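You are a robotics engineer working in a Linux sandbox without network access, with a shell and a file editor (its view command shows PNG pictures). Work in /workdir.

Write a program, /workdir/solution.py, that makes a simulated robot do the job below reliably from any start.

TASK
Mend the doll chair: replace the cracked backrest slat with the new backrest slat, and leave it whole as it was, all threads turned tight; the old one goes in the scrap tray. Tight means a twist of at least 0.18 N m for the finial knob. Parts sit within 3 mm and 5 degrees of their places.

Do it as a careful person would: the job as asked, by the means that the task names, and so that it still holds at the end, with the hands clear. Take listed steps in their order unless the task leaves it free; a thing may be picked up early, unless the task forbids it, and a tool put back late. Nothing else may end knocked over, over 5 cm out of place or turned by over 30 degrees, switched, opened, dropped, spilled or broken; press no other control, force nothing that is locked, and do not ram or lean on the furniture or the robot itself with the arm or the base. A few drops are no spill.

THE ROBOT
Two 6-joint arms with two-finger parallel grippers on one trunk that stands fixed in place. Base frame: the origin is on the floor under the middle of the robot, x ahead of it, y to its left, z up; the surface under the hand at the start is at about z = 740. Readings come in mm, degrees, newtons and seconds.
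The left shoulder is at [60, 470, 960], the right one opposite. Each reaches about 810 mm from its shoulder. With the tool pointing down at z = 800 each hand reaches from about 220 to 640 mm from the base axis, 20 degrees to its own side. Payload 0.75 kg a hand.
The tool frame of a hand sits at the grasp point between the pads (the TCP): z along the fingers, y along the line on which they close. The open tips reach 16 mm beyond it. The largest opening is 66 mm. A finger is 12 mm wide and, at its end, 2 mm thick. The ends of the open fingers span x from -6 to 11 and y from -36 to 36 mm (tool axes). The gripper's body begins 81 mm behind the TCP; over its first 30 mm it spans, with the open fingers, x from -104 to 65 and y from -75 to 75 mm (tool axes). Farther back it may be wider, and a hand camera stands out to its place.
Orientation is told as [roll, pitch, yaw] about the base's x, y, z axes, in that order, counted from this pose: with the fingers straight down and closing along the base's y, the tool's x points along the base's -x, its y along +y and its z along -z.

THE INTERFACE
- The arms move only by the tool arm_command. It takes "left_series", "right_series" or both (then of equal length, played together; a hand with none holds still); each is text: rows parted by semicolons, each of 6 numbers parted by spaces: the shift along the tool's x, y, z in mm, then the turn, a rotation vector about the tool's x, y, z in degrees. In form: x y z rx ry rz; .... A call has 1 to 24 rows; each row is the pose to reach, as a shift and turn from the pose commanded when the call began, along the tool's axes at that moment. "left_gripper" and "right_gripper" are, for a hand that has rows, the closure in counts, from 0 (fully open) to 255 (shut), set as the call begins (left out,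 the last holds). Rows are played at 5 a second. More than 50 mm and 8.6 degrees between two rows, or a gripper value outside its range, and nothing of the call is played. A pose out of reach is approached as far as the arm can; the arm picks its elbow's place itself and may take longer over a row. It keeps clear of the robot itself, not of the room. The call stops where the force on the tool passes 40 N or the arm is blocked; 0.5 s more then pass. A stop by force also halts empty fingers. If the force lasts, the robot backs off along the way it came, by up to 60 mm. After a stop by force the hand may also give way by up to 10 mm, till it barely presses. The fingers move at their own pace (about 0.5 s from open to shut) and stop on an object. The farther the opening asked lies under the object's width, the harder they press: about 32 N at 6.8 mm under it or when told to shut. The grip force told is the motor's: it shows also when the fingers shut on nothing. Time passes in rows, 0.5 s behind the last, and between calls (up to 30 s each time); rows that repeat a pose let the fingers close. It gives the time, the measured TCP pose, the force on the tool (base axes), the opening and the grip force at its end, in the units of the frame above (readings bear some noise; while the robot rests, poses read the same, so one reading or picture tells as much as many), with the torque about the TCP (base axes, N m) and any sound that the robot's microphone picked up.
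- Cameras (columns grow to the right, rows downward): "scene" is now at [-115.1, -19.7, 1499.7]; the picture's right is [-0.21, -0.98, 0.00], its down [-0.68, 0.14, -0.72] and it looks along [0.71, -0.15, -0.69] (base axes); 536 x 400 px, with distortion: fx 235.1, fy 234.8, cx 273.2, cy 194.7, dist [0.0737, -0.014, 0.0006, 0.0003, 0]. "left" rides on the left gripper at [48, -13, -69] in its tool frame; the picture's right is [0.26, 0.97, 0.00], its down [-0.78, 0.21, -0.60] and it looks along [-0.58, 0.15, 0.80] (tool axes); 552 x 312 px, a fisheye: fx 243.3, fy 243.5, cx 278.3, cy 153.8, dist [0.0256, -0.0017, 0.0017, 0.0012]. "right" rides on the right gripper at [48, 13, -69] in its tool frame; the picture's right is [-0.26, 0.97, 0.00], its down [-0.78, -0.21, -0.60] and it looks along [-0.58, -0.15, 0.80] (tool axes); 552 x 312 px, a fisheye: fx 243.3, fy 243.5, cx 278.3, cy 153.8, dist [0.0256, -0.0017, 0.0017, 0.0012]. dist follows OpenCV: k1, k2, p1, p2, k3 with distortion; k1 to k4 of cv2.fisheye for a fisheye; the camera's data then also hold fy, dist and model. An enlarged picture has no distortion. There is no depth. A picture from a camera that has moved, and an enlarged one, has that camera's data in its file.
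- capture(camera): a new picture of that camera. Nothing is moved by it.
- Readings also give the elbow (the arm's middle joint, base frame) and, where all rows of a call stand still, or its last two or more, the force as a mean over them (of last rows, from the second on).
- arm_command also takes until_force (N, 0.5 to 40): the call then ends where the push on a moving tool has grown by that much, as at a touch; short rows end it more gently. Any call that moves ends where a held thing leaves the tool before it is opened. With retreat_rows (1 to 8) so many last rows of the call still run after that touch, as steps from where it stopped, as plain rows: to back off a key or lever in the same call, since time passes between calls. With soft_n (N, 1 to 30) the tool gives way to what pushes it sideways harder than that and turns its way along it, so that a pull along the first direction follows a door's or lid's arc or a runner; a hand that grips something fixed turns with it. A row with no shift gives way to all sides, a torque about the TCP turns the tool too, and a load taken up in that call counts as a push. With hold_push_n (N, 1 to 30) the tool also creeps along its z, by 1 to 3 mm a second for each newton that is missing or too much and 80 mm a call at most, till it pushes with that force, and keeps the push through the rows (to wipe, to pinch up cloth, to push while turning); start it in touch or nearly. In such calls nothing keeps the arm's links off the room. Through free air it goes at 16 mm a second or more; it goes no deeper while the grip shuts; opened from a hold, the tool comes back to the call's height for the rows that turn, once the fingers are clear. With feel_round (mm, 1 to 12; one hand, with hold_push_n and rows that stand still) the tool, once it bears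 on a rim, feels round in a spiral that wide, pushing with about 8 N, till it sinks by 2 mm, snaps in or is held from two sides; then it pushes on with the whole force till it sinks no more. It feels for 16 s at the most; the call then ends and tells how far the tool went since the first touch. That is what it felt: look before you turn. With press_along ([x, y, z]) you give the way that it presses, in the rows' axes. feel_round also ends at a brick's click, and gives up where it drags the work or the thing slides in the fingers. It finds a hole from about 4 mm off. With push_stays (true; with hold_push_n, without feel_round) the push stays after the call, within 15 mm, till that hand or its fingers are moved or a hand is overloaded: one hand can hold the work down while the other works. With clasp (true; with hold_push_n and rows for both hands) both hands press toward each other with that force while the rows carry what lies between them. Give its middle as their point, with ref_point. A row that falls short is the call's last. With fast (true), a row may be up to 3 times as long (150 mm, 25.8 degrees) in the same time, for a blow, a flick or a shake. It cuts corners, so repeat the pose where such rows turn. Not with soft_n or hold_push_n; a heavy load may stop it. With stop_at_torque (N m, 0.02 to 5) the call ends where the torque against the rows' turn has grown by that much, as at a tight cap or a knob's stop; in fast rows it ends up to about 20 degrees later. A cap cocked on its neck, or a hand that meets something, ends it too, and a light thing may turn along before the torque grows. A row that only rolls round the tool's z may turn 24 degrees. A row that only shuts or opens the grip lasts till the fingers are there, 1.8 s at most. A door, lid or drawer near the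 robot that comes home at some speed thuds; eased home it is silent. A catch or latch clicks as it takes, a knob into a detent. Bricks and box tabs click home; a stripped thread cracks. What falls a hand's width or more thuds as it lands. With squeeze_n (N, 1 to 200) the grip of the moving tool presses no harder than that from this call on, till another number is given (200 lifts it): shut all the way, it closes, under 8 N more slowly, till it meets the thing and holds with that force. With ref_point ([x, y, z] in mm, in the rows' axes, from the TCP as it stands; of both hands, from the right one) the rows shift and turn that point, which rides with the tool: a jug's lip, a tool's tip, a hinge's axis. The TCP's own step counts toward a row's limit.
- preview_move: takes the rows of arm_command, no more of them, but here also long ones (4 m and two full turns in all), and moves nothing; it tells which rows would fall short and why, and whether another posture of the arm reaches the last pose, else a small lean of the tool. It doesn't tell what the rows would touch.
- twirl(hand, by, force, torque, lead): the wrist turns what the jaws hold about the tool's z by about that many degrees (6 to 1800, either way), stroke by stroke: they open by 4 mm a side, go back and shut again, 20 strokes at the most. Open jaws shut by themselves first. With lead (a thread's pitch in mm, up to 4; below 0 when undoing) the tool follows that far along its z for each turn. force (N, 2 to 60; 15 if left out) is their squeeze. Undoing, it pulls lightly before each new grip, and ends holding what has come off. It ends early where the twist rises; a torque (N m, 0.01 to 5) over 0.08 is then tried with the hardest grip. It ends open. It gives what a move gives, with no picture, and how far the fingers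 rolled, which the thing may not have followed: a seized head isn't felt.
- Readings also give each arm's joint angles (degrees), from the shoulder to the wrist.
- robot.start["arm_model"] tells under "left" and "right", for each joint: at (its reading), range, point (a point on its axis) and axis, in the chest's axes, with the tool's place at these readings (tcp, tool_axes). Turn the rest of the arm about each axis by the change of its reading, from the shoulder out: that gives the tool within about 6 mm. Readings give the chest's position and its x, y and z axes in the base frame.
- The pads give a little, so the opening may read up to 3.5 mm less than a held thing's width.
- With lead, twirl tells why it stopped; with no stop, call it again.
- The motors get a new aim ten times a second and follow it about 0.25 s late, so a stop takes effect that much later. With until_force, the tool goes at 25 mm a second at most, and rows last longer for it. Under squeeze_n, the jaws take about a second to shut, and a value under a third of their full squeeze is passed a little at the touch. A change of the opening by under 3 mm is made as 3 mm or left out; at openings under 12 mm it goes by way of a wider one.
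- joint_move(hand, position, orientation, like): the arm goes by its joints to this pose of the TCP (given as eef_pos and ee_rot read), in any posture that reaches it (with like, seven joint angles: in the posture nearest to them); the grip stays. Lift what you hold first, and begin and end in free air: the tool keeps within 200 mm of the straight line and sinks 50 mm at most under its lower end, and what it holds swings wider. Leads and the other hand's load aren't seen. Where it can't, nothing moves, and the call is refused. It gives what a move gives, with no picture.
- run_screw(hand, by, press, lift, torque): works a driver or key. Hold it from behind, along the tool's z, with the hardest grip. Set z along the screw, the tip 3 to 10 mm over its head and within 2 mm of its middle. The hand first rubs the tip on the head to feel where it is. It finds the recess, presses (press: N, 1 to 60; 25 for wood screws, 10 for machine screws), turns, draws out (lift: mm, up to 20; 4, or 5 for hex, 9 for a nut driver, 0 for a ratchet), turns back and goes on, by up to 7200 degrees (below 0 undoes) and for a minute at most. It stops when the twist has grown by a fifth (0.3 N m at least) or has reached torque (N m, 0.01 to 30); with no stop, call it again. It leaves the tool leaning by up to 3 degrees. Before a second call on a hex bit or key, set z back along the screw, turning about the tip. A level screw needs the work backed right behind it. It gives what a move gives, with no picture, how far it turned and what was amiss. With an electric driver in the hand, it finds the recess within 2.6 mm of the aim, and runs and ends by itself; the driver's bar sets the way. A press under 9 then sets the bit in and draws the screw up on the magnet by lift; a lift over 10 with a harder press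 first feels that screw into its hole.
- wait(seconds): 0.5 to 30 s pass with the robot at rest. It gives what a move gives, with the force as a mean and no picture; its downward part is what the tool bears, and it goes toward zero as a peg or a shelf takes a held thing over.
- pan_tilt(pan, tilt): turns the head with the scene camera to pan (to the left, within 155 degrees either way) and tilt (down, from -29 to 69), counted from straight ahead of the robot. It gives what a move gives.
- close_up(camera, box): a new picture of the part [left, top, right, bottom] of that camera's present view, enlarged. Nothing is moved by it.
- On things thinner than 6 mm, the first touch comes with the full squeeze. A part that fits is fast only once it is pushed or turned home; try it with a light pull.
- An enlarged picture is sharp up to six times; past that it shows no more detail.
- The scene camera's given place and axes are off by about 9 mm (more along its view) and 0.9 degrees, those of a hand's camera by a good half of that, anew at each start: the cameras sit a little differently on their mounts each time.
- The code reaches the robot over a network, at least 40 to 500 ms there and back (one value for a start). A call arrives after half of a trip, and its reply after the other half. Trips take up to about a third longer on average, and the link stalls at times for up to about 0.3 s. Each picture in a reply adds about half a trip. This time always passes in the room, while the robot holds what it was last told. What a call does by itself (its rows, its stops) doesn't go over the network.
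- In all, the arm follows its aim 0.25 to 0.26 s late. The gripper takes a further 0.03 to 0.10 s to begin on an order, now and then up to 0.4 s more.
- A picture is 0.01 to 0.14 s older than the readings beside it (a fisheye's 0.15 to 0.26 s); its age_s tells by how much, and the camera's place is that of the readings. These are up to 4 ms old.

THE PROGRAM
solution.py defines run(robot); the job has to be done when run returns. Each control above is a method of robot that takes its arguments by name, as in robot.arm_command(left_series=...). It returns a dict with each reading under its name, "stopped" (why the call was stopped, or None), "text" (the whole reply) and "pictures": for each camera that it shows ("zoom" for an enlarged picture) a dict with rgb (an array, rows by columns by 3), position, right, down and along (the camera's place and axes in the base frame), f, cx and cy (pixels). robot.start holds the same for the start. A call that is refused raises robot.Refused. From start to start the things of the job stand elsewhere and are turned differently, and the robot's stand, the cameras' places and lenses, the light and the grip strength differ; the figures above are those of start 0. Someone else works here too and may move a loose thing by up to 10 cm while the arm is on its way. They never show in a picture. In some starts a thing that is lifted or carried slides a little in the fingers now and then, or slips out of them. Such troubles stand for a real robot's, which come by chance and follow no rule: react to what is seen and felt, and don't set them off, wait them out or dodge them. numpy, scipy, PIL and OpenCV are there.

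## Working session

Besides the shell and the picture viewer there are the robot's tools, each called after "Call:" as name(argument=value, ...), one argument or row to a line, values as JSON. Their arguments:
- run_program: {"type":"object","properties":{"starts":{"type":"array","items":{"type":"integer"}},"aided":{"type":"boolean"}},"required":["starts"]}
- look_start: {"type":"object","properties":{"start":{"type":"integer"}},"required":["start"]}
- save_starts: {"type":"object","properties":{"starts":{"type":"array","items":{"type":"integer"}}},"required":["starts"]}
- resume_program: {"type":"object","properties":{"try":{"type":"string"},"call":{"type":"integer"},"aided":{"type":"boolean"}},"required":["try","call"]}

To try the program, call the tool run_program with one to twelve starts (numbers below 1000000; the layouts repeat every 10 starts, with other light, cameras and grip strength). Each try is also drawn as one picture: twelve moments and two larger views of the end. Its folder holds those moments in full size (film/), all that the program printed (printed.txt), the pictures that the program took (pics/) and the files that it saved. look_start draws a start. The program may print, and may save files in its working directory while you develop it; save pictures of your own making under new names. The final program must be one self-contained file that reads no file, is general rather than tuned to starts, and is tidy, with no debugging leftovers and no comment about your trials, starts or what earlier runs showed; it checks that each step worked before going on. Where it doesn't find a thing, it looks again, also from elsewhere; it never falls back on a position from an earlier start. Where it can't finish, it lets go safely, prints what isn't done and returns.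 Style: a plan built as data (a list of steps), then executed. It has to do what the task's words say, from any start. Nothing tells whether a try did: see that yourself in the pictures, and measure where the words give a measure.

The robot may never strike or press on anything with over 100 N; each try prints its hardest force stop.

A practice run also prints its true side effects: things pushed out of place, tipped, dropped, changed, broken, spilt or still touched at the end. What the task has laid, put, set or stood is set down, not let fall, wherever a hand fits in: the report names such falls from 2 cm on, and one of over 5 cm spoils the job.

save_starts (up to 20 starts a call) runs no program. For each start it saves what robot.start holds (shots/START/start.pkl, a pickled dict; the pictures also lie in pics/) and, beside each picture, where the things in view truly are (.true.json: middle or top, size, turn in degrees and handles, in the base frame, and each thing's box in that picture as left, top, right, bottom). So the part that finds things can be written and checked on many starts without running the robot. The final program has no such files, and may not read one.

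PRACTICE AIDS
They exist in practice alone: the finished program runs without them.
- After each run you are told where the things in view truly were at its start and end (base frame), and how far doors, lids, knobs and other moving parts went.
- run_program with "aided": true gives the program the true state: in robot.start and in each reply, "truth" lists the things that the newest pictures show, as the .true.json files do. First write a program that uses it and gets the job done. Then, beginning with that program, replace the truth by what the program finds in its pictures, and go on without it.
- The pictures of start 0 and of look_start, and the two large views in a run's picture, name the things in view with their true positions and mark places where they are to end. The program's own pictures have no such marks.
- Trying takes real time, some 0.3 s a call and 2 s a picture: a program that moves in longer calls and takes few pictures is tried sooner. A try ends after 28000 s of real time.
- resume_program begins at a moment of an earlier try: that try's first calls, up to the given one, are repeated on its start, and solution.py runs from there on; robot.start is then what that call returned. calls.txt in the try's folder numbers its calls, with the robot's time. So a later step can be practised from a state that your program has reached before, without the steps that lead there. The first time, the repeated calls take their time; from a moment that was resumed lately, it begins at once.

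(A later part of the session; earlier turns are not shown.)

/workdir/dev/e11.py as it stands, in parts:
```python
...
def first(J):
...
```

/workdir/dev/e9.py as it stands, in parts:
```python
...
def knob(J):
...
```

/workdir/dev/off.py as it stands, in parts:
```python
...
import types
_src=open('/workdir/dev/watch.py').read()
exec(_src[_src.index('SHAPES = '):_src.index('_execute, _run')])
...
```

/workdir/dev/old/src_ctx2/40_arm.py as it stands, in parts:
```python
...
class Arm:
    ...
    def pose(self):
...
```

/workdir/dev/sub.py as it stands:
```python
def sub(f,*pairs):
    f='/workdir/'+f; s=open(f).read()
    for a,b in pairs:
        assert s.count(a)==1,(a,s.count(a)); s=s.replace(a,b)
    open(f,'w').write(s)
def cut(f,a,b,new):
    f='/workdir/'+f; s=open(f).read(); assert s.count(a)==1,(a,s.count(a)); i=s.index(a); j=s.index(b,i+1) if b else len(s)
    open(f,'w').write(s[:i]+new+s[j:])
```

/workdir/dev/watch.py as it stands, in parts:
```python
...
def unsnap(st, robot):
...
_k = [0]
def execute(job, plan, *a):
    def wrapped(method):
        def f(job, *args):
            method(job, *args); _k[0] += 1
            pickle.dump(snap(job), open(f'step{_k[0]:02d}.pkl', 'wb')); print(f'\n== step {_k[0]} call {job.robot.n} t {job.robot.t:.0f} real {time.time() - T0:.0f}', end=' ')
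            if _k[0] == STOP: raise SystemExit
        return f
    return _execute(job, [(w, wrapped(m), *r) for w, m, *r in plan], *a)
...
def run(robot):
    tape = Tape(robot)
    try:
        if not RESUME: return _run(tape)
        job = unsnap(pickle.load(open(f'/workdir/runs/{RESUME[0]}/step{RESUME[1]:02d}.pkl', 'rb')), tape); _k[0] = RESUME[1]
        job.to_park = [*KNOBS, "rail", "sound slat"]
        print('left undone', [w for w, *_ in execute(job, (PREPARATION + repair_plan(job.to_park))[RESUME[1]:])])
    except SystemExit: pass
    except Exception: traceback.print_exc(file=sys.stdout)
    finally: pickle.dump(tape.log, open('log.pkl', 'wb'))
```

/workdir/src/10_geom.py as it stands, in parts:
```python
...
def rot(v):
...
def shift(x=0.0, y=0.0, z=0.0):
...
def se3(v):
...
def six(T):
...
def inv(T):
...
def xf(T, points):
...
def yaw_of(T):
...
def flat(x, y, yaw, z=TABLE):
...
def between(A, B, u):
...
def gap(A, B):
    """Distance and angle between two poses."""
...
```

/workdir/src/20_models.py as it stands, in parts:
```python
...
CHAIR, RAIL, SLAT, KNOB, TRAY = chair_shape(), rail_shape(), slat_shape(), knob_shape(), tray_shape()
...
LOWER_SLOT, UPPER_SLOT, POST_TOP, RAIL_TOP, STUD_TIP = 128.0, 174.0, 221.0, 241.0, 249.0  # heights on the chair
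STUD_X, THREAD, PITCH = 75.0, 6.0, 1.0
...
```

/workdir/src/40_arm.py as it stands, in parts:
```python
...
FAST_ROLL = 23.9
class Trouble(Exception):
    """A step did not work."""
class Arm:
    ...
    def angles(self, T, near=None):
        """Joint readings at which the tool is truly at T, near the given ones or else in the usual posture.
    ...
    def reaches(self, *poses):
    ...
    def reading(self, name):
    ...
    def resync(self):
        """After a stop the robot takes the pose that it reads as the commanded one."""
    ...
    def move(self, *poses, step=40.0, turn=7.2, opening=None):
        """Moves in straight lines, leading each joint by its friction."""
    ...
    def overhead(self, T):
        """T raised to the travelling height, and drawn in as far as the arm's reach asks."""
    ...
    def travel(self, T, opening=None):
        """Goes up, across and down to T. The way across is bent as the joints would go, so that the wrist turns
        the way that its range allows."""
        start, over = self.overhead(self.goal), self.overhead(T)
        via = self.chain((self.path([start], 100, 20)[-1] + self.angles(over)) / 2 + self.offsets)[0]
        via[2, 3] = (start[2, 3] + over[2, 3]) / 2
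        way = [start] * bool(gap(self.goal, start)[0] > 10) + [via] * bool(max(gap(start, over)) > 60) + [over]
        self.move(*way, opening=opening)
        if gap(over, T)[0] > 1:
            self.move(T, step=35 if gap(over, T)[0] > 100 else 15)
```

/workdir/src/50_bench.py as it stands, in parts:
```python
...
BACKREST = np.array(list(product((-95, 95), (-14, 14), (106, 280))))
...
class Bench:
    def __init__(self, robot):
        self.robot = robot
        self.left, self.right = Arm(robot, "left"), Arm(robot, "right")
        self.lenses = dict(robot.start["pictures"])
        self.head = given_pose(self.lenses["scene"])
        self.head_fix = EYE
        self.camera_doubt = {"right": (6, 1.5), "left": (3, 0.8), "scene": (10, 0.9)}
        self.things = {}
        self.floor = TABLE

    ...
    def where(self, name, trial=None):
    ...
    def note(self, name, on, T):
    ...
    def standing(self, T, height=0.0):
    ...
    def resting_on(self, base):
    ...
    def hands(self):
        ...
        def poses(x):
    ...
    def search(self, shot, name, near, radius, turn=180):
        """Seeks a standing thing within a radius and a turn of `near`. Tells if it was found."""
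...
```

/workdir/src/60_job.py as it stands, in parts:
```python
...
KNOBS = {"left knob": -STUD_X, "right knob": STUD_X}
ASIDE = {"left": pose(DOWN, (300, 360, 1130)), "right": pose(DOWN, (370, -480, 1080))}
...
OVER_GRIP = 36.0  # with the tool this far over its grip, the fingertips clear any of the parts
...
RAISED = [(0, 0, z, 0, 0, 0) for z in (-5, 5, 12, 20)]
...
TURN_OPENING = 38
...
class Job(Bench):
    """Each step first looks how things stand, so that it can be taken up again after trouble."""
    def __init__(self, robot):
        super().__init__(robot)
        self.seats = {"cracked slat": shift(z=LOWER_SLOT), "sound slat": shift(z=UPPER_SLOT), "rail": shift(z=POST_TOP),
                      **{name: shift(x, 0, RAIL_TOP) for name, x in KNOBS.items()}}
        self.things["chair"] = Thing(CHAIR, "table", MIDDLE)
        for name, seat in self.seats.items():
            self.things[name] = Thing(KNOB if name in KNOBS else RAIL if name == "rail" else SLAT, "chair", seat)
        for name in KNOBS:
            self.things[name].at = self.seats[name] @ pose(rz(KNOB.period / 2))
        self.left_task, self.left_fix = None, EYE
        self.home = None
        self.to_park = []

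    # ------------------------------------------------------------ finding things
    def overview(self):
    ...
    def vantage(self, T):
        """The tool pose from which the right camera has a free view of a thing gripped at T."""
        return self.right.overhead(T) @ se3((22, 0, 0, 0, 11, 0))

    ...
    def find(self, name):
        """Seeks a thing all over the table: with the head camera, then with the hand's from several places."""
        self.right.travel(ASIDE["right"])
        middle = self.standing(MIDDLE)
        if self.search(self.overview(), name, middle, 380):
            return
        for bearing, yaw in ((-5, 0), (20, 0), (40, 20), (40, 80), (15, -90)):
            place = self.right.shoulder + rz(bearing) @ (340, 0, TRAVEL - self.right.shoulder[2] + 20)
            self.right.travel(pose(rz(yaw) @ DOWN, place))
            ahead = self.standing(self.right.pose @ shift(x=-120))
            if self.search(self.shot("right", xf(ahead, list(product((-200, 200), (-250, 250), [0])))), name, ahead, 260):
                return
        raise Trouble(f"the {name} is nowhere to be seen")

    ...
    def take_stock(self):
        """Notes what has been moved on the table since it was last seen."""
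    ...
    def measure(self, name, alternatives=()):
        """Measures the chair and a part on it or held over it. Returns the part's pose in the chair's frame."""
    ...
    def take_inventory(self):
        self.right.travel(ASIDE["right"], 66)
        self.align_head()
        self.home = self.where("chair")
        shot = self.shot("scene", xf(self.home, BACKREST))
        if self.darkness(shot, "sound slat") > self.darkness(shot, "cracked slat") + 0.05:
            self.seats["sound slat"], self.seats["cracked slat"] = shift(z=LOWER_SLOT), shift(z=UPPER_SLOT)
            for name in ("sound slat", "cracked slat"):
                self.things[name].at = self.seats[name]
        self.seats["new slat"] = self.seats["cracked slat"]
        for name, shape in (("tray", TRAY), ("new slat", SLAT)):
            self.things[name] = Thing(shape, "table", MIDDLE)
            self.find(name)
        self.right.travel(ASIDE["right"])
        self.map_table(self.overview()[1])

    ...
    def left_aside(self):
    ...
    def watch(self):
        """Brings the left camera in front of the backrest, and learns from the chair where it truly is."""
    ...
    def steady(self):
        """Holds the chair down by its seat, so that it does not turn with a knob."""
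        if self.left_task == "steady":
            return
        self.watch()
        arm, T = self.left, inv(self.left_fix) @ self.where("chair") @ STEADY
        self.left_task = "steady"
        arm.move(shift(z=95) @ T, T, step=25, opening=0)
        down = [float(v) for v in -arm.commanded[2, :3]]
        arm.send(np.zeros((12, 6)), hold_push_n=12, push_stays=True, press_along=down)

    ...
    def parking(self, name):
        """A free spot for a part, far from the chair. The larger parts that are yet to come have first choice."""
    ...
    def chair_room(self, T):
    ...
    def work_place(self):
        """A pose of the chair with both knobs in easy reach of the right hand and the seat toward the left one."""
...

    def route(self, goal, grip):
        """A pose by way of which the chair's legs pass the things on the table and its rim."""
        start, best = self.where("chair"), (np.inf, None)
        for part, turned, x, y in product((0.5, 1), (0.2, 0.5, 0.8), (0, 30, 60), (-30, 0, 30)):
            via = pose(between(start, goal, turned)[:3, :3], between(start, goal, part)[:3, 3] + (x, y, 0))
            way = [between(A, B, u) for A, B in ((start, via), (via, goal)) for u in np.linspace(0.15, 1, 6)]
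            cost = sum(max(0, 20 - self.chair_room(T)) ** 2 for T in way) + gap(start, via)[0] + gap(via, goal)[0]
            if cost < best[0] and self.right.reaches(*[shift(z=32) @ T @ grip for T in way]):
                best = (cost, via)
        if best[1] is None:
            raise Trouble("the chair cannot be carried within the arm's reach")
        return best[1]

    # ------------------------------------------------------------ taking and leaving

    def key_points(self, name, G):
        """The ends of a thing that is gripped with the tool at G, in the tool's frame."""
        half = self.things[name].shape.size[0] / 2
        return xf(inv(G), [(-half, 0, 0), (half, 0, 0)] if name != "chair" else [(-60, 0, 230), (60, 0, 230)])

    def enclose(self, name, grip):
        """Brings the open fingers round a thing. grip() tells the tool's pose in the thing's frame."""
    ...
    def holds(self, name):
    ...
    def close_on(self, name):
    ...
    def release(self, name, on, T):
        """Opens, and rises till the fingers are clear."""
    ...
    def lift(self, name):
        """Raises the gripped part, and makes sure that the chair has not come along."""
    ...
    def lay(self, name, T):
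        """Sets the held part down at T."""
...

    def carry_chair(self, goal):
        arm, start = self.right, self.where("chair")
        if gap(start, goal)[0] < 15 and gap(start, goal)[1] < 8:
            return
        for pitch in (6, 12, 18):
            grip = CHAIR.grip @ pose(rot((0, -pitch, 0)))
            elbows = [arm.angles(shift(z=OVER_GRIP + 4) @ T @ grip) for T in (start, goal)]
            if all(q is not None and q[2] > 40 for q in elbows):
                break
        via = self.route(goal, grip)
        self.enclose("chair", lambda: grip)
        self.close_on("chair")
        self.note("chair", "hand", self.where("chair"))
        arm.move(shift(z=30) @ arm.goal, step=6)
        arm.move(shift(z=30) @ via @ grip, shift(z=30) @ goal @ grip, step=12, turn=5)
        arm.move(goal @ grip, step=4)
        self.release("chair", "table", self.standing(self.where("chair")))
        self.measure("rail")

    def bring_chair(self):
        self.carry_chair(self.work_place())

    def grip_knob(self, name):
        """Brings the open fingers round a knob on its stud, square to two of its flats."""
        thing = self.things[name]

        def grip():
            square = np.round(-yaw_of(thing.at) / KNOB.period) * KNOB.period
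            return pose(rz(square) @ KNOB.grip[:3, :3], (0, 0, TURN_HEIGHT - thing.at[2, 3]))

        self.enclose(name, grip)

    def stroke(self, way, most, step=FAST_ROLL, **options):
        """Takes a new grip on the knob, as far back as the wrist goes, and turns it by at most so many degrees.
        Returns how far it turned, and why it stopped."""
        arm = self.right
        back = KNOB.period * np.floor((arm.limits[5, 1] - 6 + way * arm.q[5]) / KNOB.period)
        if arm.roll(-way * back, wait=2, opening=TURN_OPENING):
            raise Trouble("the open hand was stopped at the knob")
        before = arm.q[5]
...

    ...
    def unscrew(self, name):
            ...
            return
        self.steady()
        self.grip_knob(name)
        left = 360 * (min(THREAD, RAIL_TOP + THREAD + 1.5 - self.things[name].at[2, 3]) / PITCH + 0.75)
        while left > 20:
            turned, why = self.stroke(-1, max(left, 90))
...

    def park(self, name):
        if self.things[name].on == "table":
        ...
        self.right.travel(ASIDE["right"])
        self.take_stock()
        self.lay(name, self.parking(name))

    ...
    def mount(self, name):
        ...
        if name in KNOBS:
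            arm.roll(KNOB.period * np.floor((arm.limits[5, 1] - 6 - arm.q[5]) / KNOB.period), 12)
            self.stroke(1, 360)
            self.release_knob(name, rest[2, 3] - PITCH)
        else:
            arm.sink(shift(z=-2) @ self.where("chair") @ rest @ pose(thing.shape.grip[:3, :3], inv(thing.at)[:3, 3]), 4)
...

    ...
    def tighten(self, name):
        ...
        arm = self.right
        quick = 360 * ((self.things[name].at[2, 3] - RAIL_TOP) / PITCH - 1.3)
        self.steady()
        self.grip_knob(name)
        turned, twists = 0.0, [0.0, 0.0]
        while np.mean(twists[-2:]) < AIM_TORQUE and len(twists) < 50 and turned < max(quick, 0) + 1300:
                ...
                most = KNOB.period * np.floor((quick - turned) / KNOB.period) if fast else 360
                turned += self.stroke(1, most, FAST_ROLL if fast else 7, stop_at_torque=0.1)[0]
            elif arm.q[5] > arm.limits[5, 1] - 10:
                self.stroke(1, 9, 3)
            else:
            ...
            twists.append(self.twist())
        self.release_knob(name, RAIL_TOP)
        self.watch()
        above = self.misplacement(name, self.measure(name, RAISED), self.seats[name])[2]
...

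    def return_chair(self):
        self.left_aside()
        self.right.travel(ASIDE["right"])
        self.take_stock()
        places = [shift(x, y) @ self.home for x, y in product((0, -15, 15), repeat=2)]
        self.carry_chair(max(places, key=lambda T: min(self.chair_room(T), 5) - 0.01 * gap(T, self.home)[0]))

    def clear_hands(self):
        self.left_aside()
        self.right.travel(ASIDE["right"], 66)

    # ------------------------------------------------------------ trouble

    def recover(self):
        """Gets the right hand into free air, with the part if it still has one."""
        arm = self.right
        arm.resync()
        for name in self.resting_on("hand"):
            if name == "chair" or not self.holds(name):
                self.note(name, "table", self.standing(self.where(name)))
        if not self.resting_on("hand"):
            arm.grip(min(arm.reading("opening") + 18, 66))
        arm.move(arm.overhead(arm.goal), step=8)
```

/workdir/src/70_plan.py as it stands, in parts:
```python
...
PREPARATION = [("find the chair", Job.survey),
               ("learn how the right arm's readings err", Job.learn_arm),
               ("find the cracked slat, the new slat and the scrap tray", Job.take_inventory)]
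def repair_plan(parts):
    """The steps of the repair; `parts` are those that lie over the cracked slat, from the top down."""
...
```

```bash
cd /workdir; cp -r src src_bak_ctx4; cat > /tmp/e1.py <<'EOF'
exec(open('/workdir/dev/sub.py').read())
J='src/60_job.py'
sub(J,
("return self.right.overhead(T) @ se3((22, 0, 0, 0, 11, 0))","return self.right.overhead(T @ se3((22, 0, 0, 0, 11, 0)))"),
("hold_push_n=12","hold_push_n=22"),
("""        self.home = self.where("chair")
        shot = self.shot("scene", xf(self.home, BACKREST))
""","""        shot = self.shot("scene", xf(self.where("chair"), BACKREST))
"""),
("""        self.seats["new slat"] = self.seats["cracked slat"]
""","""            self.to_park.remove("sound slat")
        self.seats["new slat"] = self.seats["cracked slat"]
"""),
("""        self.to_park = []
""","""        self.to_park = [*KNOBS, "rail", "sound slat"]
        self.wobble = 0.0
"""),
("""        self.right.travel(ASIDE["right"])
        self.take_stock()
        self.lay(""","""        self.take_stock()
        self.lay("""),
)
cut(J,"    def route(self","    # ------------------------------------------------------------ taking and leaving",'''    def chair_grip(self, places, rolls=(0,)):
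        """A grip on the top rail at which the arm reaches the chair at all the places, and the same grip leant
        toward the seat as far as the first place asks. None where there is no such grip."""
        for elbow, roll, pitch in product((40, 28), rolls, (6, 12, 18)):
            grip, leant = (CHAIR.grip @ pose(rot((lean, 0, 0)) @ rot((0, -pitch, 0))) for lean in (0, roll))
            tools = [places[0] @ leant] + [T @ grip for T in places[1:]]
            joints = [self.right.angles(shift(z=OVER_GRIP + 4) @ T) for T in tools]
            if all(q is not None and q[2] > elbow for q in joints):
                return grip, leant
        return None

    def route(self, goal, grip, leant):
        """A pose by way of which the chair's legs pass the things on the table and its rim."""
        start, best = self.where("chair"), (np.inf, None)

        def way(*poses):
            return [between(A, B, u) for A, B in zip(poses, poses[1:]) for u in np.linspace(0.15, 1, 6)]

        for part, turned, x, y in product((0.5, 1), (0.2, 0.5, 0.8), (0, 30, 60), (-30, 0, 30)):
            via = pose(between(start, goal, turned)[:3, :3], between(start, goal, part)[:3, 3] + (x, y, 0))
            cost = sum(max(0, 20 - self.chair_room(T)) ** 2 for T in way(start, via, goal))
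            cost += gap(start, via)[0] + gap(via, goal)[0]
            tools = [shift(z=36) @ T for T in way(start @ leant, via @ grip, goal @ grip)]
            if cost < best[0] and self.right.reaches(*tools):
                best = (cost, via)
        if best[1] is None:
            raise Trouble("the chair cannot be carried within the arm's reach")
        return best[1]

''')
cut(J,"    def carry_chair(self","    def grip_knob(self",'''    def carry_chair(self, goal):
        arm, chair = self.right, self.things["chair"]
        far, angle = gap(chair.at, goal)
        if far < 12 and angle < 8:
            return
        grips = self.chair_grip([chair.at, goal], (0, 4, 8, 12))
        if not grips:
            raise Trouble("the chair is out of reach")
        grip, leant = grips
        self.enclose("chair", lambda: leant)
        via = self.route(goal, grip, leant)
        self.close_on("chair")
        self.home = chair.at if self.home is None else self.home
        chair.on, chair.at = "hand", inv(grip)
        arm.move(shift(z=32) @ arm.goal, step=6)
        arm.move(shift(z=32) @ via @ grip, shift(z=32) @ goal @ grip, step=12, turn=5)
        arm.move(goal @ grip, step=4)
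        self.release("chair", "table", self.standing(self.where("chair")))
        self.measure("rail")

    def bring_chair(self):
        self.carry_chair(self.work_place())

''')
cut(J,"    def stroke(self","    def park(self",'''    def stroke(self, name, way, most, step=FAST_ROLL, **options):
        """Takes a new grip on the knob, as far back as the wrist goes, and turns it by at most so many degrees.
        If the hand wobbled in the last stroke, it is centred anew first. Returns how far it turned."""
        arm = self.right
        if self.wobble > 4:
            self.release_knob(name)
            self.grip_knob(name)
        if arm.roll(-way * self.wrist_room(-way), wait=2, opening=TURN_OPENING):
            raise Trouble("the open hand was stopped at the knob")
        before, centre = arm.q[5], arm.pose[:2, 3]
        why = arm.roll(way * min(self.wrist_room(way), most), step, wait=3, opening=0, **options)
        if not self.holds(name) or (why and not options):
            raise Trouble(f"the {name} does not turn with the fingers")
        self.wobble = np.linalg.norm(arm.pose[:2, 3] - centre)
        self.note_knob(name, arm.q[5] - before)
        return way * (arm.q[5] - before)

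    def wrist_room(self, way):
        """How far the wrist can roll that way, in whole flats of a knob."""
        return KNOB.period * np.floor((self.right.limits[5, 1] - 6 - way * self.right.q[5]) / KNOB.period)

    def note_knob(self, name, turned=0.0):
        """Notes that a knob has turned with the fingers, and has gone along its thread."""
        thing, back = self.things[name], inv(self.where("chair"))
        height = np.clip((back @ self.where(name))[2, 3] - PITCH * turned / 360, RAIL_TOP, RAIL_TOP + THREAD)
        thing.on, thing.at = "chair", flat(KNOBS[name], 0, yaw_of(back @ self.right.pose @ inv(KNOB.grip)), height)

    def release_knob(self, name):
        self.note_knob(name)
        self.release(name, "chair", self.where(name))

    def unscrew(self, name):
        """Ends with the knob lifted off its stud."""
        if self.things[name].on != "chair":
            return
        self.steady()
        self.grip_knob(name)
        left = 360 * (min(THREAD, RAIL_TOP + THREAD + 1.5 - self.things[name].at[2, 3]) / PITCH + 0.75)
        while left > 20:
            left -= self.stroke(name, -1, max(left, 90))
        self.lift(name)

''')
sub(J,("""        self.enclose(name, grip)

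""","""        self.enclose(name, grip)
        self.wobble = 0.0

"""),
("""            arm.roll(KNOB.period * np.floor((arm.limits[5, 1] - 6 - arm.q[5]) / KNOB.period), 12)
            self.stroke(1, 360)
            self.release_knob(name, rest[2, 3] - PITCH)
""","""            arm.roll(self.wrist_room(1), 12)
            self.wobble = 0.0
            self.note_knob(name)
            self.stroke(name, 1, 360)
            self.release_knob(name)
"""),
("turned += self.stroke(1, most, FAST_ROLL if fast else 7, stop_at_torque=0.1)[0]","turned += self.stroke(name, 1, most, FAST_ROLL if fast else 7, stop_at_torque=0.1)"),
("self.stroke(1, 9, 3)","self.stroke(name, 1, 9, 3)"),
("""        self.release_knob(name, RAIL_TOP)
""","""        self.release_knob(name)
"""),
("""        quick = 360 * ((self.things[name].at[2, 3] - RAIL_TOP) / PITCH - 1.3)
        self.steady()
        self.grip_knob(name)
""","""        self.steady()
        self.grip_knob(name)
        quick = 360 * ((self.things[name].at[2, 3] - RAIL_TOP) / PITCH - 1.3)
"""),
)
cut(J,"    def return_chair(self",None,'''    def return_chair(self):
        """Puts the chair where it stood, or as near to that as the reach and the things on the table allow."""
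        self.clear_hands()
        if self.home is None:
            return
        self.take_stock()
        places = [shift(x, y) @ self.home for x, y in product(range(-30, 31, 10), repeat=2) if np.hypot(x, y) < 33]
        places.sort(key=lambda T: 0.05 * gap(T, self.home)[0] - min(self.chair_room(T), 5))
        self.carry_chair(next((T for T in places if self.chair_grip([T, self.where("chair")])), places[0]))

    def clear_hands(self):
        self.left_aside()
        self.right.travel(ASIDE["right"], None if self.resting_on("hand") else 66)

    # ------------------------------------------------------------ trouble

    def retreat(self):
        """Gets the right hand into free air: with a part if it still has one, but without the chair."""
        arm = self.right
        arm.resync()
        for name in self.resting_on("hand"):
            if name == "chair" and self.holds(name):
                arm.move(self.standing(self.where(name)) @ inv(self.things[name].at), step=4)
            if name == "chair" or not self.holds(name):
                self.note(name, "table", self.standing(self.where(name)))
        if not self.resting_on("hand"):
            arm.grip(min(max(arm.reading("opening"), 20) + 18, 66))
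        arm.move(arm.overhead(arm.goal), step=8)

    def recover(self, part=None):
        """After trouble: clears the hands, and sees where the chair and the part in question are."""
        self.retreat()
        self.clear_hands()
        if not self.maps:
            return
        last = self.standing(self.where("chair"))
        if not self.search(self.overview(), "chair", last, 15, 10):
            self.find("chair")
        if part and self.things[part].on != "hand":
            self.account_for(part)

    def account_for(self, name):
        """A part that is not in the hand is on the chair, if it is seen there, or else somewhere on the table."""
        thing, last = self.things[name], self.standing(self.where(name))
        if not any(self.seats[other] is self.seats[name] for other in self.resting_on("chair") if other != name):
            self.watch()
            self.right.travel(self.vantage(self.where("chair") @ self.seats[name] @ thing.shape.grip))
            thing.on, thing.at = "chair", thing.at if thing.on == "chair" else self.seats[name]
            try:
                self.measure(name, RAISED)
                return
            except Trouble:
                pass
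        self.note(name, "table", last)

    def give_up(self):
        """Sets down what the hand holds, and clears the hands."""
        self.retreat()
        for name in self.resting_on("hand"):
            self.lay(name, self.parking(name))
        self.clear_hands()
''')
sub('src/50_bench.py',("        self.things = {}\n","        self.things, self.maps = {}, {}\n"))
sub('src/40_arm.py',("        self.move(*way, opening=opening)\n","""        self.move(*way, step=30 if self.reading("finger_force") > 5 else 40, opening=opening)
"""))
cut('src/70_plan.py',"def execute(job",None,'''def attempt(job, words, method, *arguments):
    """Tells if the method went through without trouble."""
    try:
        method(job, *arguments)
        return True
    except (Trouble, job.robot.Refused) as trouble:
        print(f"could not {words}: {trouble}")
        return False


def execute(job, plan, attempts=4):
    """Returns the steps that are left undone."""
    for index, (words, method, *arguments) in enumerate(plan):
        for _ in range(attempts):
            if attempt(job, words, method, *arguments):
                print("done:", words)
                break
            attempt(job, "see how things stand", Job.recover, *arguments)
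        else:
            return plan[index:]
    return []


def run(robot):
    job = Job(robot)
    undone = execute(job, PREPARATION)
    plan = repair_plan(job.to_park)
    undone = undone + plan if undone else execute(job, plan)
    if undone:
        attempt(job, "let go safely", Job.give_up)
    for words, *_ in undone:
        print("not done:", words)
''')
sub('dev/watch.py',("""        job.to_park = [*KNOBS, "rail", "sound slat"]
""",""))
EOF
python3 /tmp/e1.py && ./mk.sh 0 && cat dev/off.py && ls runs/025_start21
```

```text
exec(open('/workdir/dev/load.py').read())
STOP=0;RESUME=None;KEEP=0
import types
_src=open('/workdir/dev/watch.py').read()
exec(_src[_src.index('SHAPES = '):_src.index('_execute, _run')])
def loadv(run,k):
    st,shots,names,before=pickle.load(open(f'/workdir/runs/{run}/v{k:03d}.pkl','rb'))
    job=unsnap(st,types.SimpleNamespace()); return job,shots,names,before
def overlay(job,shots,names,at,f):
    about=xf(job.where(names[0],at),job.things[names[0]].shape.middle); sc={**job.scene(at),**job.hands()}
    return [draw(p,orbit(C,v,about),sc,names) for (_,p,C),v in zip(shots,f.x.reshape(-1,6)[len(names):])]
calls.txt
film
film.png
log.pkl
pics
printed.txt
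solution.py
step01.pkl
step02.pkl
step03.pkl
v001.jpg
v001.pkl
v002.jpg
v002.pkl
v003.jpg
v003.pkl
```

```bash
cd /workdir; cat dev/load.py; cat > dev/g5.py <<'EOF'
exec(open('/workdir/dev/off.py').read())
for s in (20,21,22,23):
    job=unsnap(pickle.load(open(f'/workdir/runs/025_start{s}/step03.pkl','rb')),types.SimpleNamespace())
    t=time.time(); W=job.where('chair'); goal=job.work_place()
    for W2 in (W, flat(453,-55,-67,job.floor), flat(463,-45,-67,job.floor), flat(484,-94,-89,job.floor)):
        job.things['chair'].at=W2
        g=job.chair_grip([W2,goal],(0,4,8,12))
        if not g: print('none'); continue
        try: via=job.route(goal,*g)
        except Trouble as e: via=None
        places = [shift(x, y) @ W2 for x, y in product(range(-30, 31, 10), repeat=2) if np.hypot(x, y) < 33]
        places.sort(key=lambda T: 0.05 * gap(T, W2)[0] - min(job.chair_room(T), 5))
        back=next((T for T in places if job.chair_grip([T, goal])),None)
        print(s,W2[:2,3],six(inv(CHAIR.grip)@g[1])[3:], via is not None and via[:2,3], back is not None and back[:2,3]-W2[:2,3], round(time.time()-t,1))
EOF
python3 dev/g5.py
```

```text
import glob
for f in sorted(glob.glob('/workdir/src/*.py'))+['/workdir/dev/dbg.py']: exec(compile(open(f).read(),f,'exec'))
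20 [455.6  -99.37] [  0. -12.   0.] [ 418.61 -123.77] [0. 0.] 0.8
20 [453. -55.] [  7.93 -17.97  -1.26] [447.32 -71.58] [-10.   0.] 1.2
20 [463. -45.] [ 11.9  -17.93  -1.88] [452.32 -66.58] [-20. -10.] 2.1
20 [484. -94.] [  3.97 -17.99  -0.63] [ 432.82 -121.08] [0. 0.] 2.4
21 [453.4 -56.8] [  7.93 -17.97  -1.26] [452.87 -67.33] [-10. -10.] 1.1
21 [453. -55.] [  7.93 -17.97  -1.26] [452.67 -66.43] [-10.   0.] 1.6
21 [463. -45.] [ 11.9  -17.93  -1.88] [457.67 -61.43] [-20. -10.] 2.5
21 [484. -94.] [  0. -18.   0.] [ 438.17 -115.93] [0. 0.] 2.8
22 [ 463.75 -105.63] [  0. -12.   0.] [ 452.54 -107.76] [0. 0.] 0.8
22 [453. -55.] [  7.93 -17.97  -1.26] [452.77 -66.38] [-10.   0.] 1.2
22 [463. -45.] [ 11.9  -17.93  -1.88] [457.77 -61.38] [-20. -10.] 2.1
22 [484. -94.] [  0. -18.   0.] [ 438.27 -115.88] [0. 0.] 2.5
23 [432.27 -71.28] [  0. -12.   0.] [467.05 -79.72] [0. 0.] 0.8
23 [453. -55.] [  7.93 -17.97  -1.26] [447.42 -71.58] [-10.   0.] 1.3
23 [463. -45.] [ 11.9  -17.93  -1.88] [452.42 -66.58] [-20. -10.] 2.1
23 [484. -94.] [  3.97 -17.99  -0.63] [ 432.92 -121.08] [0. 0.] 2.5
```

Call:
run_program(
  starts=[20,21,22,23],
  aided=true,
)

```text
start 20: the program ran to its end; ended at 217 s after 97 calls; force stops 0; side effects: none; picture: runs/026_start20/film.png
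truly, at the start (base frame, mm): doll chair middle [397.0, -81.0, 864.0], turned -111.0 degrees; backrest slat middle [297.0, -301.0, 763.0], turned -79.0 degrees; backrest slat middle [457.0, -103.0, 937.0], turned -111.0 degrees; crest rail middle [457.0, -103.0, 977.0], turned -111.0 degrees; finial knob middle [483.0, -33.0, 998.0], turned -111.0 degrees; finial knob middle [430.0, -174.0, 998.0], turned -111.0 degrees; cracked backrest slat middle [457.0, -103.0, 891.0], turned -111.0 degrees; doll scrap top [522.0, -321.0, 744.0], turned -97.0 degrees; long spacer middle [346.0, 444.0, 750.0], turned 1.0 degrees; long spacer middle [348.0, 373.0, 750.0], turned -180.0 degrees; short spacer middle [322.0, 302.0, 750.0], turned 0.0 degrees; long spacer middle [482.0, 443.0, 750.0], turned 179.0 degrees
truly, at the end (base frame, mm): doll chair middle [398.0, -93.0, 864.0], turned 164.0 degrees; backrest slat middle [297.0, -301.0, 763.0], turned -79.0 degrees; backrest slat middle [379.0, -154.0, 937.0], turned 163.0 degrees; crest rail middle [380.0, -155.0, 977.0], turned 164.0 degrees; finial knob middle [412.0, -105.0, 859.0], turned -114.0 degrees; finial knob middle [308.0, -133.0, 998.0], turned 164.0 degrees; cracked backrest slat middle [379.0, -154.0, 891.0], turned 163.0 degrees; doll scrap top [522.0, -321.0, 744.0], turned -97.0 degrees; short spacer middle [414.0, 301.0, 750.0], turned 2.0 degrees; short spacer middle [506.0, 302.0, 750.0], turned -1.0 degrees; short spacer middle [322.0, 302.0, 750.0], turned 0.0 degrees; short spacer middle [596.0, 301.0, 750.0], turned -2.0 degrees; scrap tray middle [522.0, -321.0, 755.0], turned -97.0 degrees; long spacer middle [484.0, 372.0, 750.0], turned -1.0 degrees; long spacer middle [348.0, 373.0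, 750.0], turned -180.0 degrees; short spacer middle [596.0, 372.0, 750.0], turned 1.0 degrees
 -0.1 -10. ] rel[-73.9  -1.  266.4  -0.3  0.8 -170.3]

== step 5 call 91 t 200 real 406 done: unscrew the left knob
    search15 False no guesses
    search140 False no guesses
Traceback (most recent call last):
  File "solution.py", line 1699, in run
    if not RESUME: return _run(tape)
                          ~~~~^^^^^^
  File "solution.py", line 1576, in run
    undone = undone + plan if undone else execute(job, plan)
                                          ~~~~~~~^^^^^^^^^^^
  File "solution.py", line 1694, in execute
    return _execute(job, [(w, wrapped(m), *r) for w, m, *r in plan], *a)
  File "solution.py", line 1563, in execute
    if attempt(job, words, method, *arguments):
       ~~~~~~~^^^^^^^^^^^^^^^^^^^^^^^^^^^^^^^^
  File "solution.py", line 1552, in attempt
    method(job, *arguments)
    ~~~~~~^^^^^^^^^^^^^^^^^
  File "solution.py", line 1690, in f
    method(job, *args); _k[0] += 1
    ~~~~~~^^^^^^^^^^^^
  File "solution.py", line 1373, in park
    return self.sight(name, lambda: self.where(name) @ self.things[name].shape.grip)
           ~~~~~~~~~~^^^^^^^^^^^^^^^^^^^^^^^^^^^^^^^^^^^^^^^^^^^^^^^^^^^^^^^^^^^^^^^
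  File "solution.py", line 1001, in sight
    self.find(name)
    ~~~~~~~~~^^^^^^
  File "solution.py", line 984, in find
    if self.search(self.overview(), name, middle, 380):
       ~~~~~~~~~~~^^^^^^^^^^^^^^^^^^^^^^^^^^^^^^^^^^^^
  File "solution.py", line 1645, in search_
    _last.clear(); before = {name: self.things[name].at}; ok = _search(self, shot, name, near, radius, *a, **k)
                                                               ~~~~~~~^^^^^^^^^^^^^^^^^^^^^^^^^^^^^^^^^^^^^^^^^
  File "solution.py", line 820, in search
    for guess in guesses(pic, C, others, thing.shape, near, radius, turns):
                 ~~~~~~~^^^^^^^^^^^^^^^^^^^^^^^^^^^^^^^^^^^^^^^^^^^^^^^^^^
  File "solution.py", line 453, in guesses
    level = sample(features(pic), uv[None])[0] @ contrast(np.array([first.kind]), np.array([BOARD]))[0]
            ~~~~~~^^^^^^^^^^^^^^^^^^^^^^^^^
  File "solution.py", line 257, in sample
    return cv2.remap(image, uv[..., 0], uv[..., 1], cv2.INTER_LINEAR, borderMode=cv2.BORDER_REPLICATE)
           ~~~~~~~~~^^^^^^^^^^^^^^^^^^^^^^^^^^^^^^^^^^^^^^^^^^^^^^^^^^^^^^^^^^^^^^^^^^^^^^^^^^^^^^^^^^
cv2.error: OpenCV(4.12.0) /io/opencv/modules/imgproc/src/imgwarp.cpp:1713: error: (-215:Assertion failed) dst.cols < SHRT_MAX && dst.rows < SHRT_MAX && src.cols < SHRT_MAX && src.rows < SHRT_MAX in function 'remap'

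start 21: the program ran to its end; ended at 1300 s after 591 calls; force stops 0; side effects: none; picture: runs/026_start21/film.png
truly, at the start (base frame, mm): doll chair middle [382.0, -89.0, 864.0], turned -58.0 degrees; backrest slat middle [338.0, -323.0, 763.0], turned -64.0 degrees; backrest slat middle [437.0, -56.0, 937.0], turned -58.0 degrees; crest rail middle [437.0, -56.0, 977.0], turned -58.0 degrees; finial knob middle [397.0, 8.0, 998.0], turned -58.0 degrees; finial knob middle [476.0, -120.0, 998.0], turned -58.0 degrees; cracked backrest slat middle [437.0, -56.0, 891.0], turned -58.0 degrees; doll scrap top [503.0, -326.0, 744.0], turned -82.0 degrees; long spacer middle [346.0, 444.0, 750.0], turned 1.0 degrees; long spacer middle [348.0, 373.0, 750.0], turned -180.0 degrees; scrap tray middle [503.0, -326.0, 755.0], turned -82.0 degrees; short spacer middle [322.0, 302.0, 750.0], turned 0.0 degrees; long spacer middle [482.0, 443.0, 750.0], turned 179.0 degrees
truly, at the end (base frame, mm): doll chair middle [403.0, -98.0, 864.0], turned 165.0 degrees; backrest slat middle [385.0, -159.0, 891.0], turned 165.0 degrees; backrest slat middle [385.0, -159.0, 937.0], turned 165.0 degrees; crest rail middle [385.0, -159.0, 977.0], turned -15.0 degrees; finial knob middle [307.0, -551.0, 757.0], turned -22.0 degrees; finial knob middle [314.0, -140.0, 998.0], turned -146.0 degrees; cracked backrest slat middle [501.0, -325.0, 767.0], turned -172.0 degrees; doll scrap top [503.0, -326.0, 744.0], turned -82.0 degrees; long spacer middle [348.0, 373.0, 750.0], turned -180.0 degrees; short spacer middle [322.0, 302.0, 750.0], turned 0.0 degrees; long spacer middle [346.0, 444.0, 750.0], turned 1.0 degrees; scrap tray middle [503.0, -326.0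, 755.0], turned -82.0 degrees; short spacer middle [414.0, 301.0, 750.0], turned 2.0 degrees; long spacer middle [484.0, 372.0, 750.0], turned -1.0 degrees; long spacer middle [482.0, 443.0, 750.0], turned 179.0 degrees; short spacer middle [506.0, 302.0, 750.0], turned -1.0 degrees
2 0.1 0.  0.3 -0.5 0.1] rel[-74.8 -0.1 248.2 -0.2 -0.3 -0. ]
could not put the left knob back: the left knob did not enter
    sight left 0.83
  v078 c532 t1187 look ok | chair r13/13,s135/138,l65/89 d[0.6 0.1 -0.3 -0.  0.1 0.1] | left knob r51/57,s18/20,l24/30 d[-0.7 -0.1 -0.1 -0.2 1.8 0.4] rel[-71.7 -2.5 275.7 -0.4  2.8  0.5]
     settle 3 [-0.4  0.5 -0.8 -0.4 -0.1  0. ];  v079 c538 t1198 look ok | chair r10/10,s139/145,l66/89 d[-0.2 0.1 -0.2 -0.  0. -0. ] | left knob r49/60,s18/22,l29/34 d[0.1 -0.  0.1 0.  0.1 -0.3] rel[-74.3 -0.5 256.5  0.4  0.3 -0.2]
     sink [-2.   3.1  1.3  0.2  0.1 -0.2] F [4.5, 3.9, 2.4]
  v080 c542 t1202 look ok | chair r14/14,s143/145,l66/90 d[0.4 -0.5 0.2 -0.1 -0.  0. ] | left knob r51/59,s21/22,l28/34 d[-0.  0. -0.2 0. -0.2 -0.1] rel[-72.4 -2.2 253.9 -0.  -0.4 -0.3]
     sink [-2.1  2.4  4.8  0.6 -0.4  0.2] F [2.7, 2.6, 5.9]
  v081 c546 t1206 look ok | chair r10/10,s146/148,l66/89 d[0.  0.4 -0.1 0.1 0. -0. ] | left knob r52/60,s21/22,l30/34 d[-0.  0.  0.1 0.  0.2 -0.2] rel[-72.5 -2.1 250.  -0.8  0.3  0. ]
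could not put the left knob back: the left knob did not enter
    sight left 0.81
  v082 c557 t1231 look ok | chair r11/11,s133/138,l66/90 d[0.9 0. -0.1 -0.  0.  0.1] | left knob r52/59,s21/21,l25/31 d[-0. -0.  0. -0.  0.1 0.6] rel[-75.5 -0.1 272.1  0.3  2.8  0.7]
     settle 6 [ 1.4  0.3 -0.1  0.3 -0.2 -0.4];  v083 c566 t1250 look ok | chair r10/10,s141/145,l67/91 d[-0.1 0.2 -0.2 -0. -0.  0. ] | left knob r54/60,s21/22,l29/35 d[0.1 0.  0.1 0.1 -0.1 -0.2] rel[-75.9 -1.1 257.2 -0.3  0.  -0.6]
     sink [-1.3  0.3  0.2  0.   0.3 -0.1] F [4.9, 4.0, 0.7]
  v084 c570 t1254 look ok | chair r11/11,s141/148,l67/91 d[-0.  0.2 0. -0. -0. -0. ] | left knob r49/60,s19/22,l27/34 d[0.1 -0.  0.1 0.1 0.1 -0.2] rel[-73.4 -0.1 253.3  0.1 -0.2 -0.3]
     sink [-0.7  0.7  3.3  0.  -0.2 -0.2] F [5.5, 3.7, 2.4]
  v085 c574 t1259 look ok | chair r10/10,s144/149,l68/92 d[0.3 -0.3 0. -0.  0.  0.1] | left knob r51/59,s19/21,l28/34 d[-0.1 0. -0.1 0. -0.4 0.1] rel[-74.8 -0.1 248.1 -0.1 -0.3 -0.1]
could not put the left knob back: the left knob did not enter
  v086 c583 t1280 look ok | left knob r40/58,s30/30 d[-0.8 -0.1 -0.1 -0.3 2.5 0.3]
     settle 2 [ 0.9  3.1  1.9  0.5 -0.3  0.1];     sink [ 0.8  4.1  2.   0.5 -0.3  0.1] F [-0.1, -0.7, 1.5]
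  v087 c589 t1294 look ok | left knob r67/81 d[-1. -4.3 -0.6 -0.3 -0. -0.1]
not done: put the left knob back
not done: tighten the left knob
not done: put the chair back where it stood
not done: clear the hands

start 22: the program ran to its end; ended at 1100 s after 587 calls; force stops 0; side effects: none; picture: runs/026_start22/film.png
truly, at the start (base frame, mm): doll chair middle [387.0, -103.0, 864.0], turned -80.0 degrees; backrest slat middle [318.0, -327.0, 763.0], turned -103.0 degrees; backrest slat middle [450.0, -92.0, 937.0], turned -80.0 degrees; crest rail middle [450.0, -92.0, 977.0], turned -80.0 degrees; finial knob middle [437.0, -18.0, 998.0], turned -80.0 degrees; finial knob middle [463.0, -166.0, 998.0], turned -80.0 degrees; cracked backrest slat middle [450.0, -92.0, 891.0], turned -80.0 degrees; doll scrap top [478.0, -355.0, 744.0], turned -55.0 degrees; long spacer middle [346.0, 444.0, 750.0], turned 1.0 degrees; long spacer middle [482.0, 443.0, 750.0], turned 179.0 degrees; long spacer middle [348.0, 373.0, 750.0], turned -180.0 degrees; long spacer middle [484.0, 372.0, 750.0], turned -1.0 degrees; short spacer middle [414.0, 301.0, 750.0], turned 2.0 degrees; short spacer middle [322.0, 302.0, 750.0], turned 0.0 degrees; seat slat middle [382.0, 666.0, 750.0], turned -90.0 degrees; short spacer middle [594.0, 443.0, 750.0], turned 0.0 degrees
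truly, at the end (base frame, mm): doll chair middle [391.0, -101.0, 864.0], turned -80.0 degrees; backrest slat middle [454.0, -90.0, 891.0], turned -80.0 degrees; backrest slat middle [454.0, -90.0, 937.0], turned -80.0 degrees; crest rail middle [453.0, -90.0, 977.0], turned -80.0 degrees; finial knob middle [440.0, -15.0, 998.0], turned 102.0 degrees; finial knob middle [467.0, -163.0, 998.0], turned -30.0 degrees; cracked backrest slat middle [479.0, -355.0, 767.0], turned -146.0 degrees; doll scrap top [478.0, -355.0, 744.0], turned -55.0 degrees; long spacer middle [348.0, 373.0, 750.0], turned -180.0 degrees; short spacer middle [322.0, 302.0, 750.0], turned 0.0 degrees; scrap tray middle [478.0, -355.0, 755.0], turned -55.0 degrees; long spacer middle [346.0, 444.0, 750.0], turned 1.0 degrees; short spacer middle [414.0, 301.0, 750.0], turned 2.0 degrees; long spacer middle [484.0, 372.0, 750.0], turned -1.0 degrees; long spacer middle [482.0, 443.0, 750.0], turned 179.0 degrees; short spacer middle [506.0, 302.0, 750.0], turned -1.0 degrees
-75.2  0.1 244.9  0.1 -0.6 -85.9]
     settle 4 [-0.2  0.2  1.  -0.1 -0.3  0. ];     sink [-0.7  1.1 -1.2 -0.1 -0.2  0.1] F [5.3, 4.0, 1.4]
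   r315:q149,T0.05,o24.6  v074 c524 t952 look ok | chair r13/13,s150/162 d[1.  1.4 0.  0. -0. -0.8] | left knob r69/77,s27/31 d[-0.1 -0.3 0.  0.4 -0.3 0.8] rel[-75.3  0.1 244.  0.1 -0.5 -84.4]
     settle 4 [-0.6  0.1 -0.4 -0.1 -0.1 -0. ];     sink [-1.1  0.7  2.1  0.2 -0.3  0. ] F [4.3, 3.3, 1.5]
   r315:q149,T0.07,o24.6  v075 c537 t984 look ok | chair r16/16,s156/162 d[2.5 2.3 -0.1 -0. -0. -1.6] | left knob r67/77,s31/31 d[0. -0.3 0.1 0.3 -0.4 1.9] rel[-75.3 -0. 243.2  0.  -0.5 -82.2]
     settle 2 [-0.2  0.2 -0.9  0.2  0.   0.1];     sink [-0.9  0.4  1.5  0.2 -0.2  0.1] F [4.2, 3.2, 0.7]
   r180:q13,T0.09,o24.6   r315:q148,T0.1,o24.6   r315:q148,T0.09,o24.6   [call 550 t 1036.8 STOP stopped in row 6 (right hand): the torque grew by the amount asked; the commanded pose is now the measured one stopped in row 6 (right hand): the torque grew by the amount asked; the commanded pose is now the measured one ]
   r315:q-153,T-0.15,o24.6   r-0:q-153,T-0.02,o37.8   [call 552 t 1039.9 STOP stopped in row 5 (right hand): the torque grew by the amount asked; the commanded pose is now the measured one stopped in row 5 (right hand): the torque grew by the amount asked; the commanded pose is now the measured one ]
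   r315:q-151,T-0.21,o24.6   r3:q-150,T0.21,o24.6   r3:q-147,T0.27,o24.6   r3:q-144,T0.3,o24.6   r3:q-141,T0.33,o24.6   r2:q-139,T0.3,o24.6   r3:q-136,T0.4,o24.6    sight left 0.82
  v076 c566 t1053 look ok | chair r100/102,s174/175,l74/91 d[0.1 -1.5 -0.5 -0.3 0.1 -0.1] | left knob r56/69,s26/30,l30/36 d[-0.1 -0.2 0.3 -0.2 -0.2 0.9] rel[-75.   0.2 241.3  -0.3  0.3 -156.4]

== step 18 call 566 t 1053 real 1961 done: tighten the left knob
    search15 False no guesses
  v077 c570 t1065 search140 FAIL | cracked slat s13/27 d[-198.  113.4  -1.5  0.2  0.9  68.4]
  v078 c574 t1070 look ok | chair r12/12,s166/168 d[1.7 0.9 0.1 0.2 -0. -0.1] | rail r157/160,s35/36 d[1.  0.2 -0.2 0.1 0.  0. ] rel[0.6 -0.9 221.3 -0.1  0.1  0. ]
     settle 1 [-0.4 -1.1  2.1  0.1 -0.4  0.9];     sink [-1.5 -0.1  1.6  0.1  0.1  1.1] F [1.5, -0.3, 1.0]
  v079 c585 t1094 look ok | chair r14/14,s122/122 d[-5.2 1.8 -0.3 -0.2 -0. -0.4] | rail r160/160,s89/96 d[0. -0.4 0.2 0.8 0. -0. ] rel[0.6 -1.3 221.5  0.7  0.1 -0. ]

== step 19 call 585 t 1094 real 2043 done: put the chair back where it stood

== step 20 call 587 t 1100 real 2049 done: clear the hands

start 23: the program ran to its end; ended at 1004 s after 526 calls; force stops 0; side effects: none; picture: runs/026_start23/film.png
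truly, at the start (base frame, mm): doll chair middle [361.0, -61.0, 864.0], turned -87.0 degrees; backrest slat middle [361.0, -267.0, 763.0], turned -55.0 degrees; backrest slat middle [425.0, -58.0, 937.0], turned -87.0 degrees; crest rail middle [425.0, -58.0, 977.0], turned -87.0 degrees; finial knob middle [421.0, 17.0, 998.0], turned -87.0 degrees; finial knob middle [429.0, -133.0, 998.0], turned -87.0 degrees; cracked backrest slat middle [425.0, -58.0, 891.0], turned -87.0 degrees; doll scrap top [537.0, -359.0, 744.0], turned -124.0 degrees; short spacer middle [322.0, 302.0, 750.0], turned 0.0 degrees
truly, at the end (base frame, mm): doll chair middle [362.0, -59.0, 864.0], turned -87.0 degrees; backrest slat middle [425.0, -57.0, 891.0], turned -87.0 degrees; backrest slat middle [425.0, -56.0, 937.0], turned -87.0 degrees; crest rail middle [425.0, -56.0, 977.0], turned -86.0 degrees; finial knob middle [421.0, 19.0, 998.0], turned 141.0 degrees; finial knob middle [430.0, -131.0, 998.0], turned -35.0 degrees; cracked backrest slat middle [535.0, -355.0, 767.0], turned -33.0 degrees; doll scrap top [537.0, -359.0, 744.0], turned -124.0 degrees; long spacer middle [348.0, 373.0, 750.0], turned -180.0 degrees; short spacer middle [322.0, 302.0, 750.0], turned 0.0 degrees; long spacer middle [346.0, 444.0, 750.0], turned 1.0 degrees; short spacer middle [414.0, 301.0, 750.0], turned 2.0 degrees; scrap tray middle [537.0, -359.0, 755.0], turned -124.0 degrees; long spacer middle [484.0, 372.0, 750.0], turned -1.0 degrees; long spacer middle [482.0, 443.0, 750.0], turned 179.0 degrees; short spacer middle [506.0, 302.0, 750.0], turned -1.0 degrees
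.  -0.3 -0.3 -0.2]
     sink [-1.1  0.4  1.6  0.4  0.2 -0.1] F [-0.5, 0.0, 1.8]
  v066 c459 t850 look ok | chair r8/8,s148/170,l81/88 d[0.2 -0.2 0.1 -0.  0.  0.1] | left knob r44/52,s19/21,l32/36 d[0.1 0.  0.1 0.1 -0.  0.2] rel[-73.9  0.1 254.6 -0.2 -0.4 -0. ]
     sink [ 0.6  0.2  1.9 -0.4 -0.2  0.2] F [1.7, 1.3, 9.7]
  v067 c463 t852 look ok | chair r8/8,s151/171,l84/87 d[-0.4 -1.1 -0.1 -0.  0.  0.1] | left knob r44/52,s18/21,l31/36 d[0.1 -0.1 -0. -0.1 -0.6 -0.6] rel[-75.2  0.8 246.9  0.2 -0.3 -0.5]
   r315:q149,T0.08,o24.7  v068 c471 t867 look ok | chair r69/75,s130/171,l83/86 d[-0.6 -2.2 0.1 -0.2 0. -0.7] | left knob r54/63,s24/26,l33/44 d[0.2 -0.1 0.5 -0. -0.4 0.8] rel[-75.1 -0.2 245.9 -0.3 -0.3 -88.9]

== step 17 call 471 t 867 real 1538 done: put the left knob back
  v069 c477 t879 look ok | chair r15/15,s128/155 d[0.1 2.5 -0.4 0.2 0.1 0.2] | left knob r68/77,s30/31 d[-0.4 -0.6 -0.2 0.7 0.1 -0. ] rel[-75.7  0.2 245.7  0.3 -0.7 -88.9]
     settle 2 [ 0.7 -0.2 -1.1  0.2  0.2 -0. ];     sink [-0.6  0.3  0.9  0.2  0.4  0. ] F [3.9, 2.3, 0.9]
   r315:q148,T0.07,o24.7   r315:q147,T0.03,o24.7   r315:q147,T0.07,o24.7   r270:q102,T0.1,o24.8   r315:q147,T0.1,o24.8   [call 494 t 951.7 STOP stopped in row 14 (right hand): the torque grew by the amount asked; the commanded pose is now the measured one stopped in row 14 (right hand): the torque grew by the amount asked; the commanded pose is now the measured one ]
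   r315:q72,T-0.22,o24.7   r3:q73,T0.28,o24.7   r3:q76,T0.3,o24.7   r3:q79,T0.34,o24.7   r2:q80,T0.35,o24.7    sight left 0.89
  v070 c506 t963 look ok | chair r14/14,s137/171,l76/85 d[0.3 0.4 0.8 -0. -0.1 -0.5] | left knob r45/58,s28/31,l24/38 d[-0.1 -0.1 0.1 -0.4 -0.2 1.9] rel[-75.1 -0.1 241.1 -0.4 -0.2 -19.7]

== step 18 call 506 t 963 real 1726 done: tighten the left knob
    search15 False no guesses
  v071 c509 t971 search140 ok | cracked slat s25/32 d[8.  0.5 -3.2 -0.4 -0.1 0.7]
  v072 c513 t976 look ok | chair r11/11,s136/168 d[0.9 1.3 -0.5 0.  0. -0.2] | rail r144/150,s28/29 d[-0.2 -0.4 -0.1 -0.4 -0.  0.2] rel[0.3 -0.6 221.  -0.2 -0.1  0.4]
     settle 1 [-1.8 -1.4  1.1  0.1 -0.5  0.8];     sink [-2.4 -0.1  2.1  0.2 -0.2  1.1] F [0.5, -0.2, 1.7]
  v073 c524 t998 look ok | chair r13/14,s90/90 d[-3.5 -1.3 -0.2 0.2 -0.1 -0.1] | rail r135/143,s89/109 d[0.1 -0.1 1.1 1. -0.3 -0.3] rel[0.4 -0.7 222.2  0.8 -0.4  0.1]

== step 19 call 524 t 998 real 1798 done: put the chair back where it stood

== step 20 call 526 t 1004 real 1803 done: clear the hands
```

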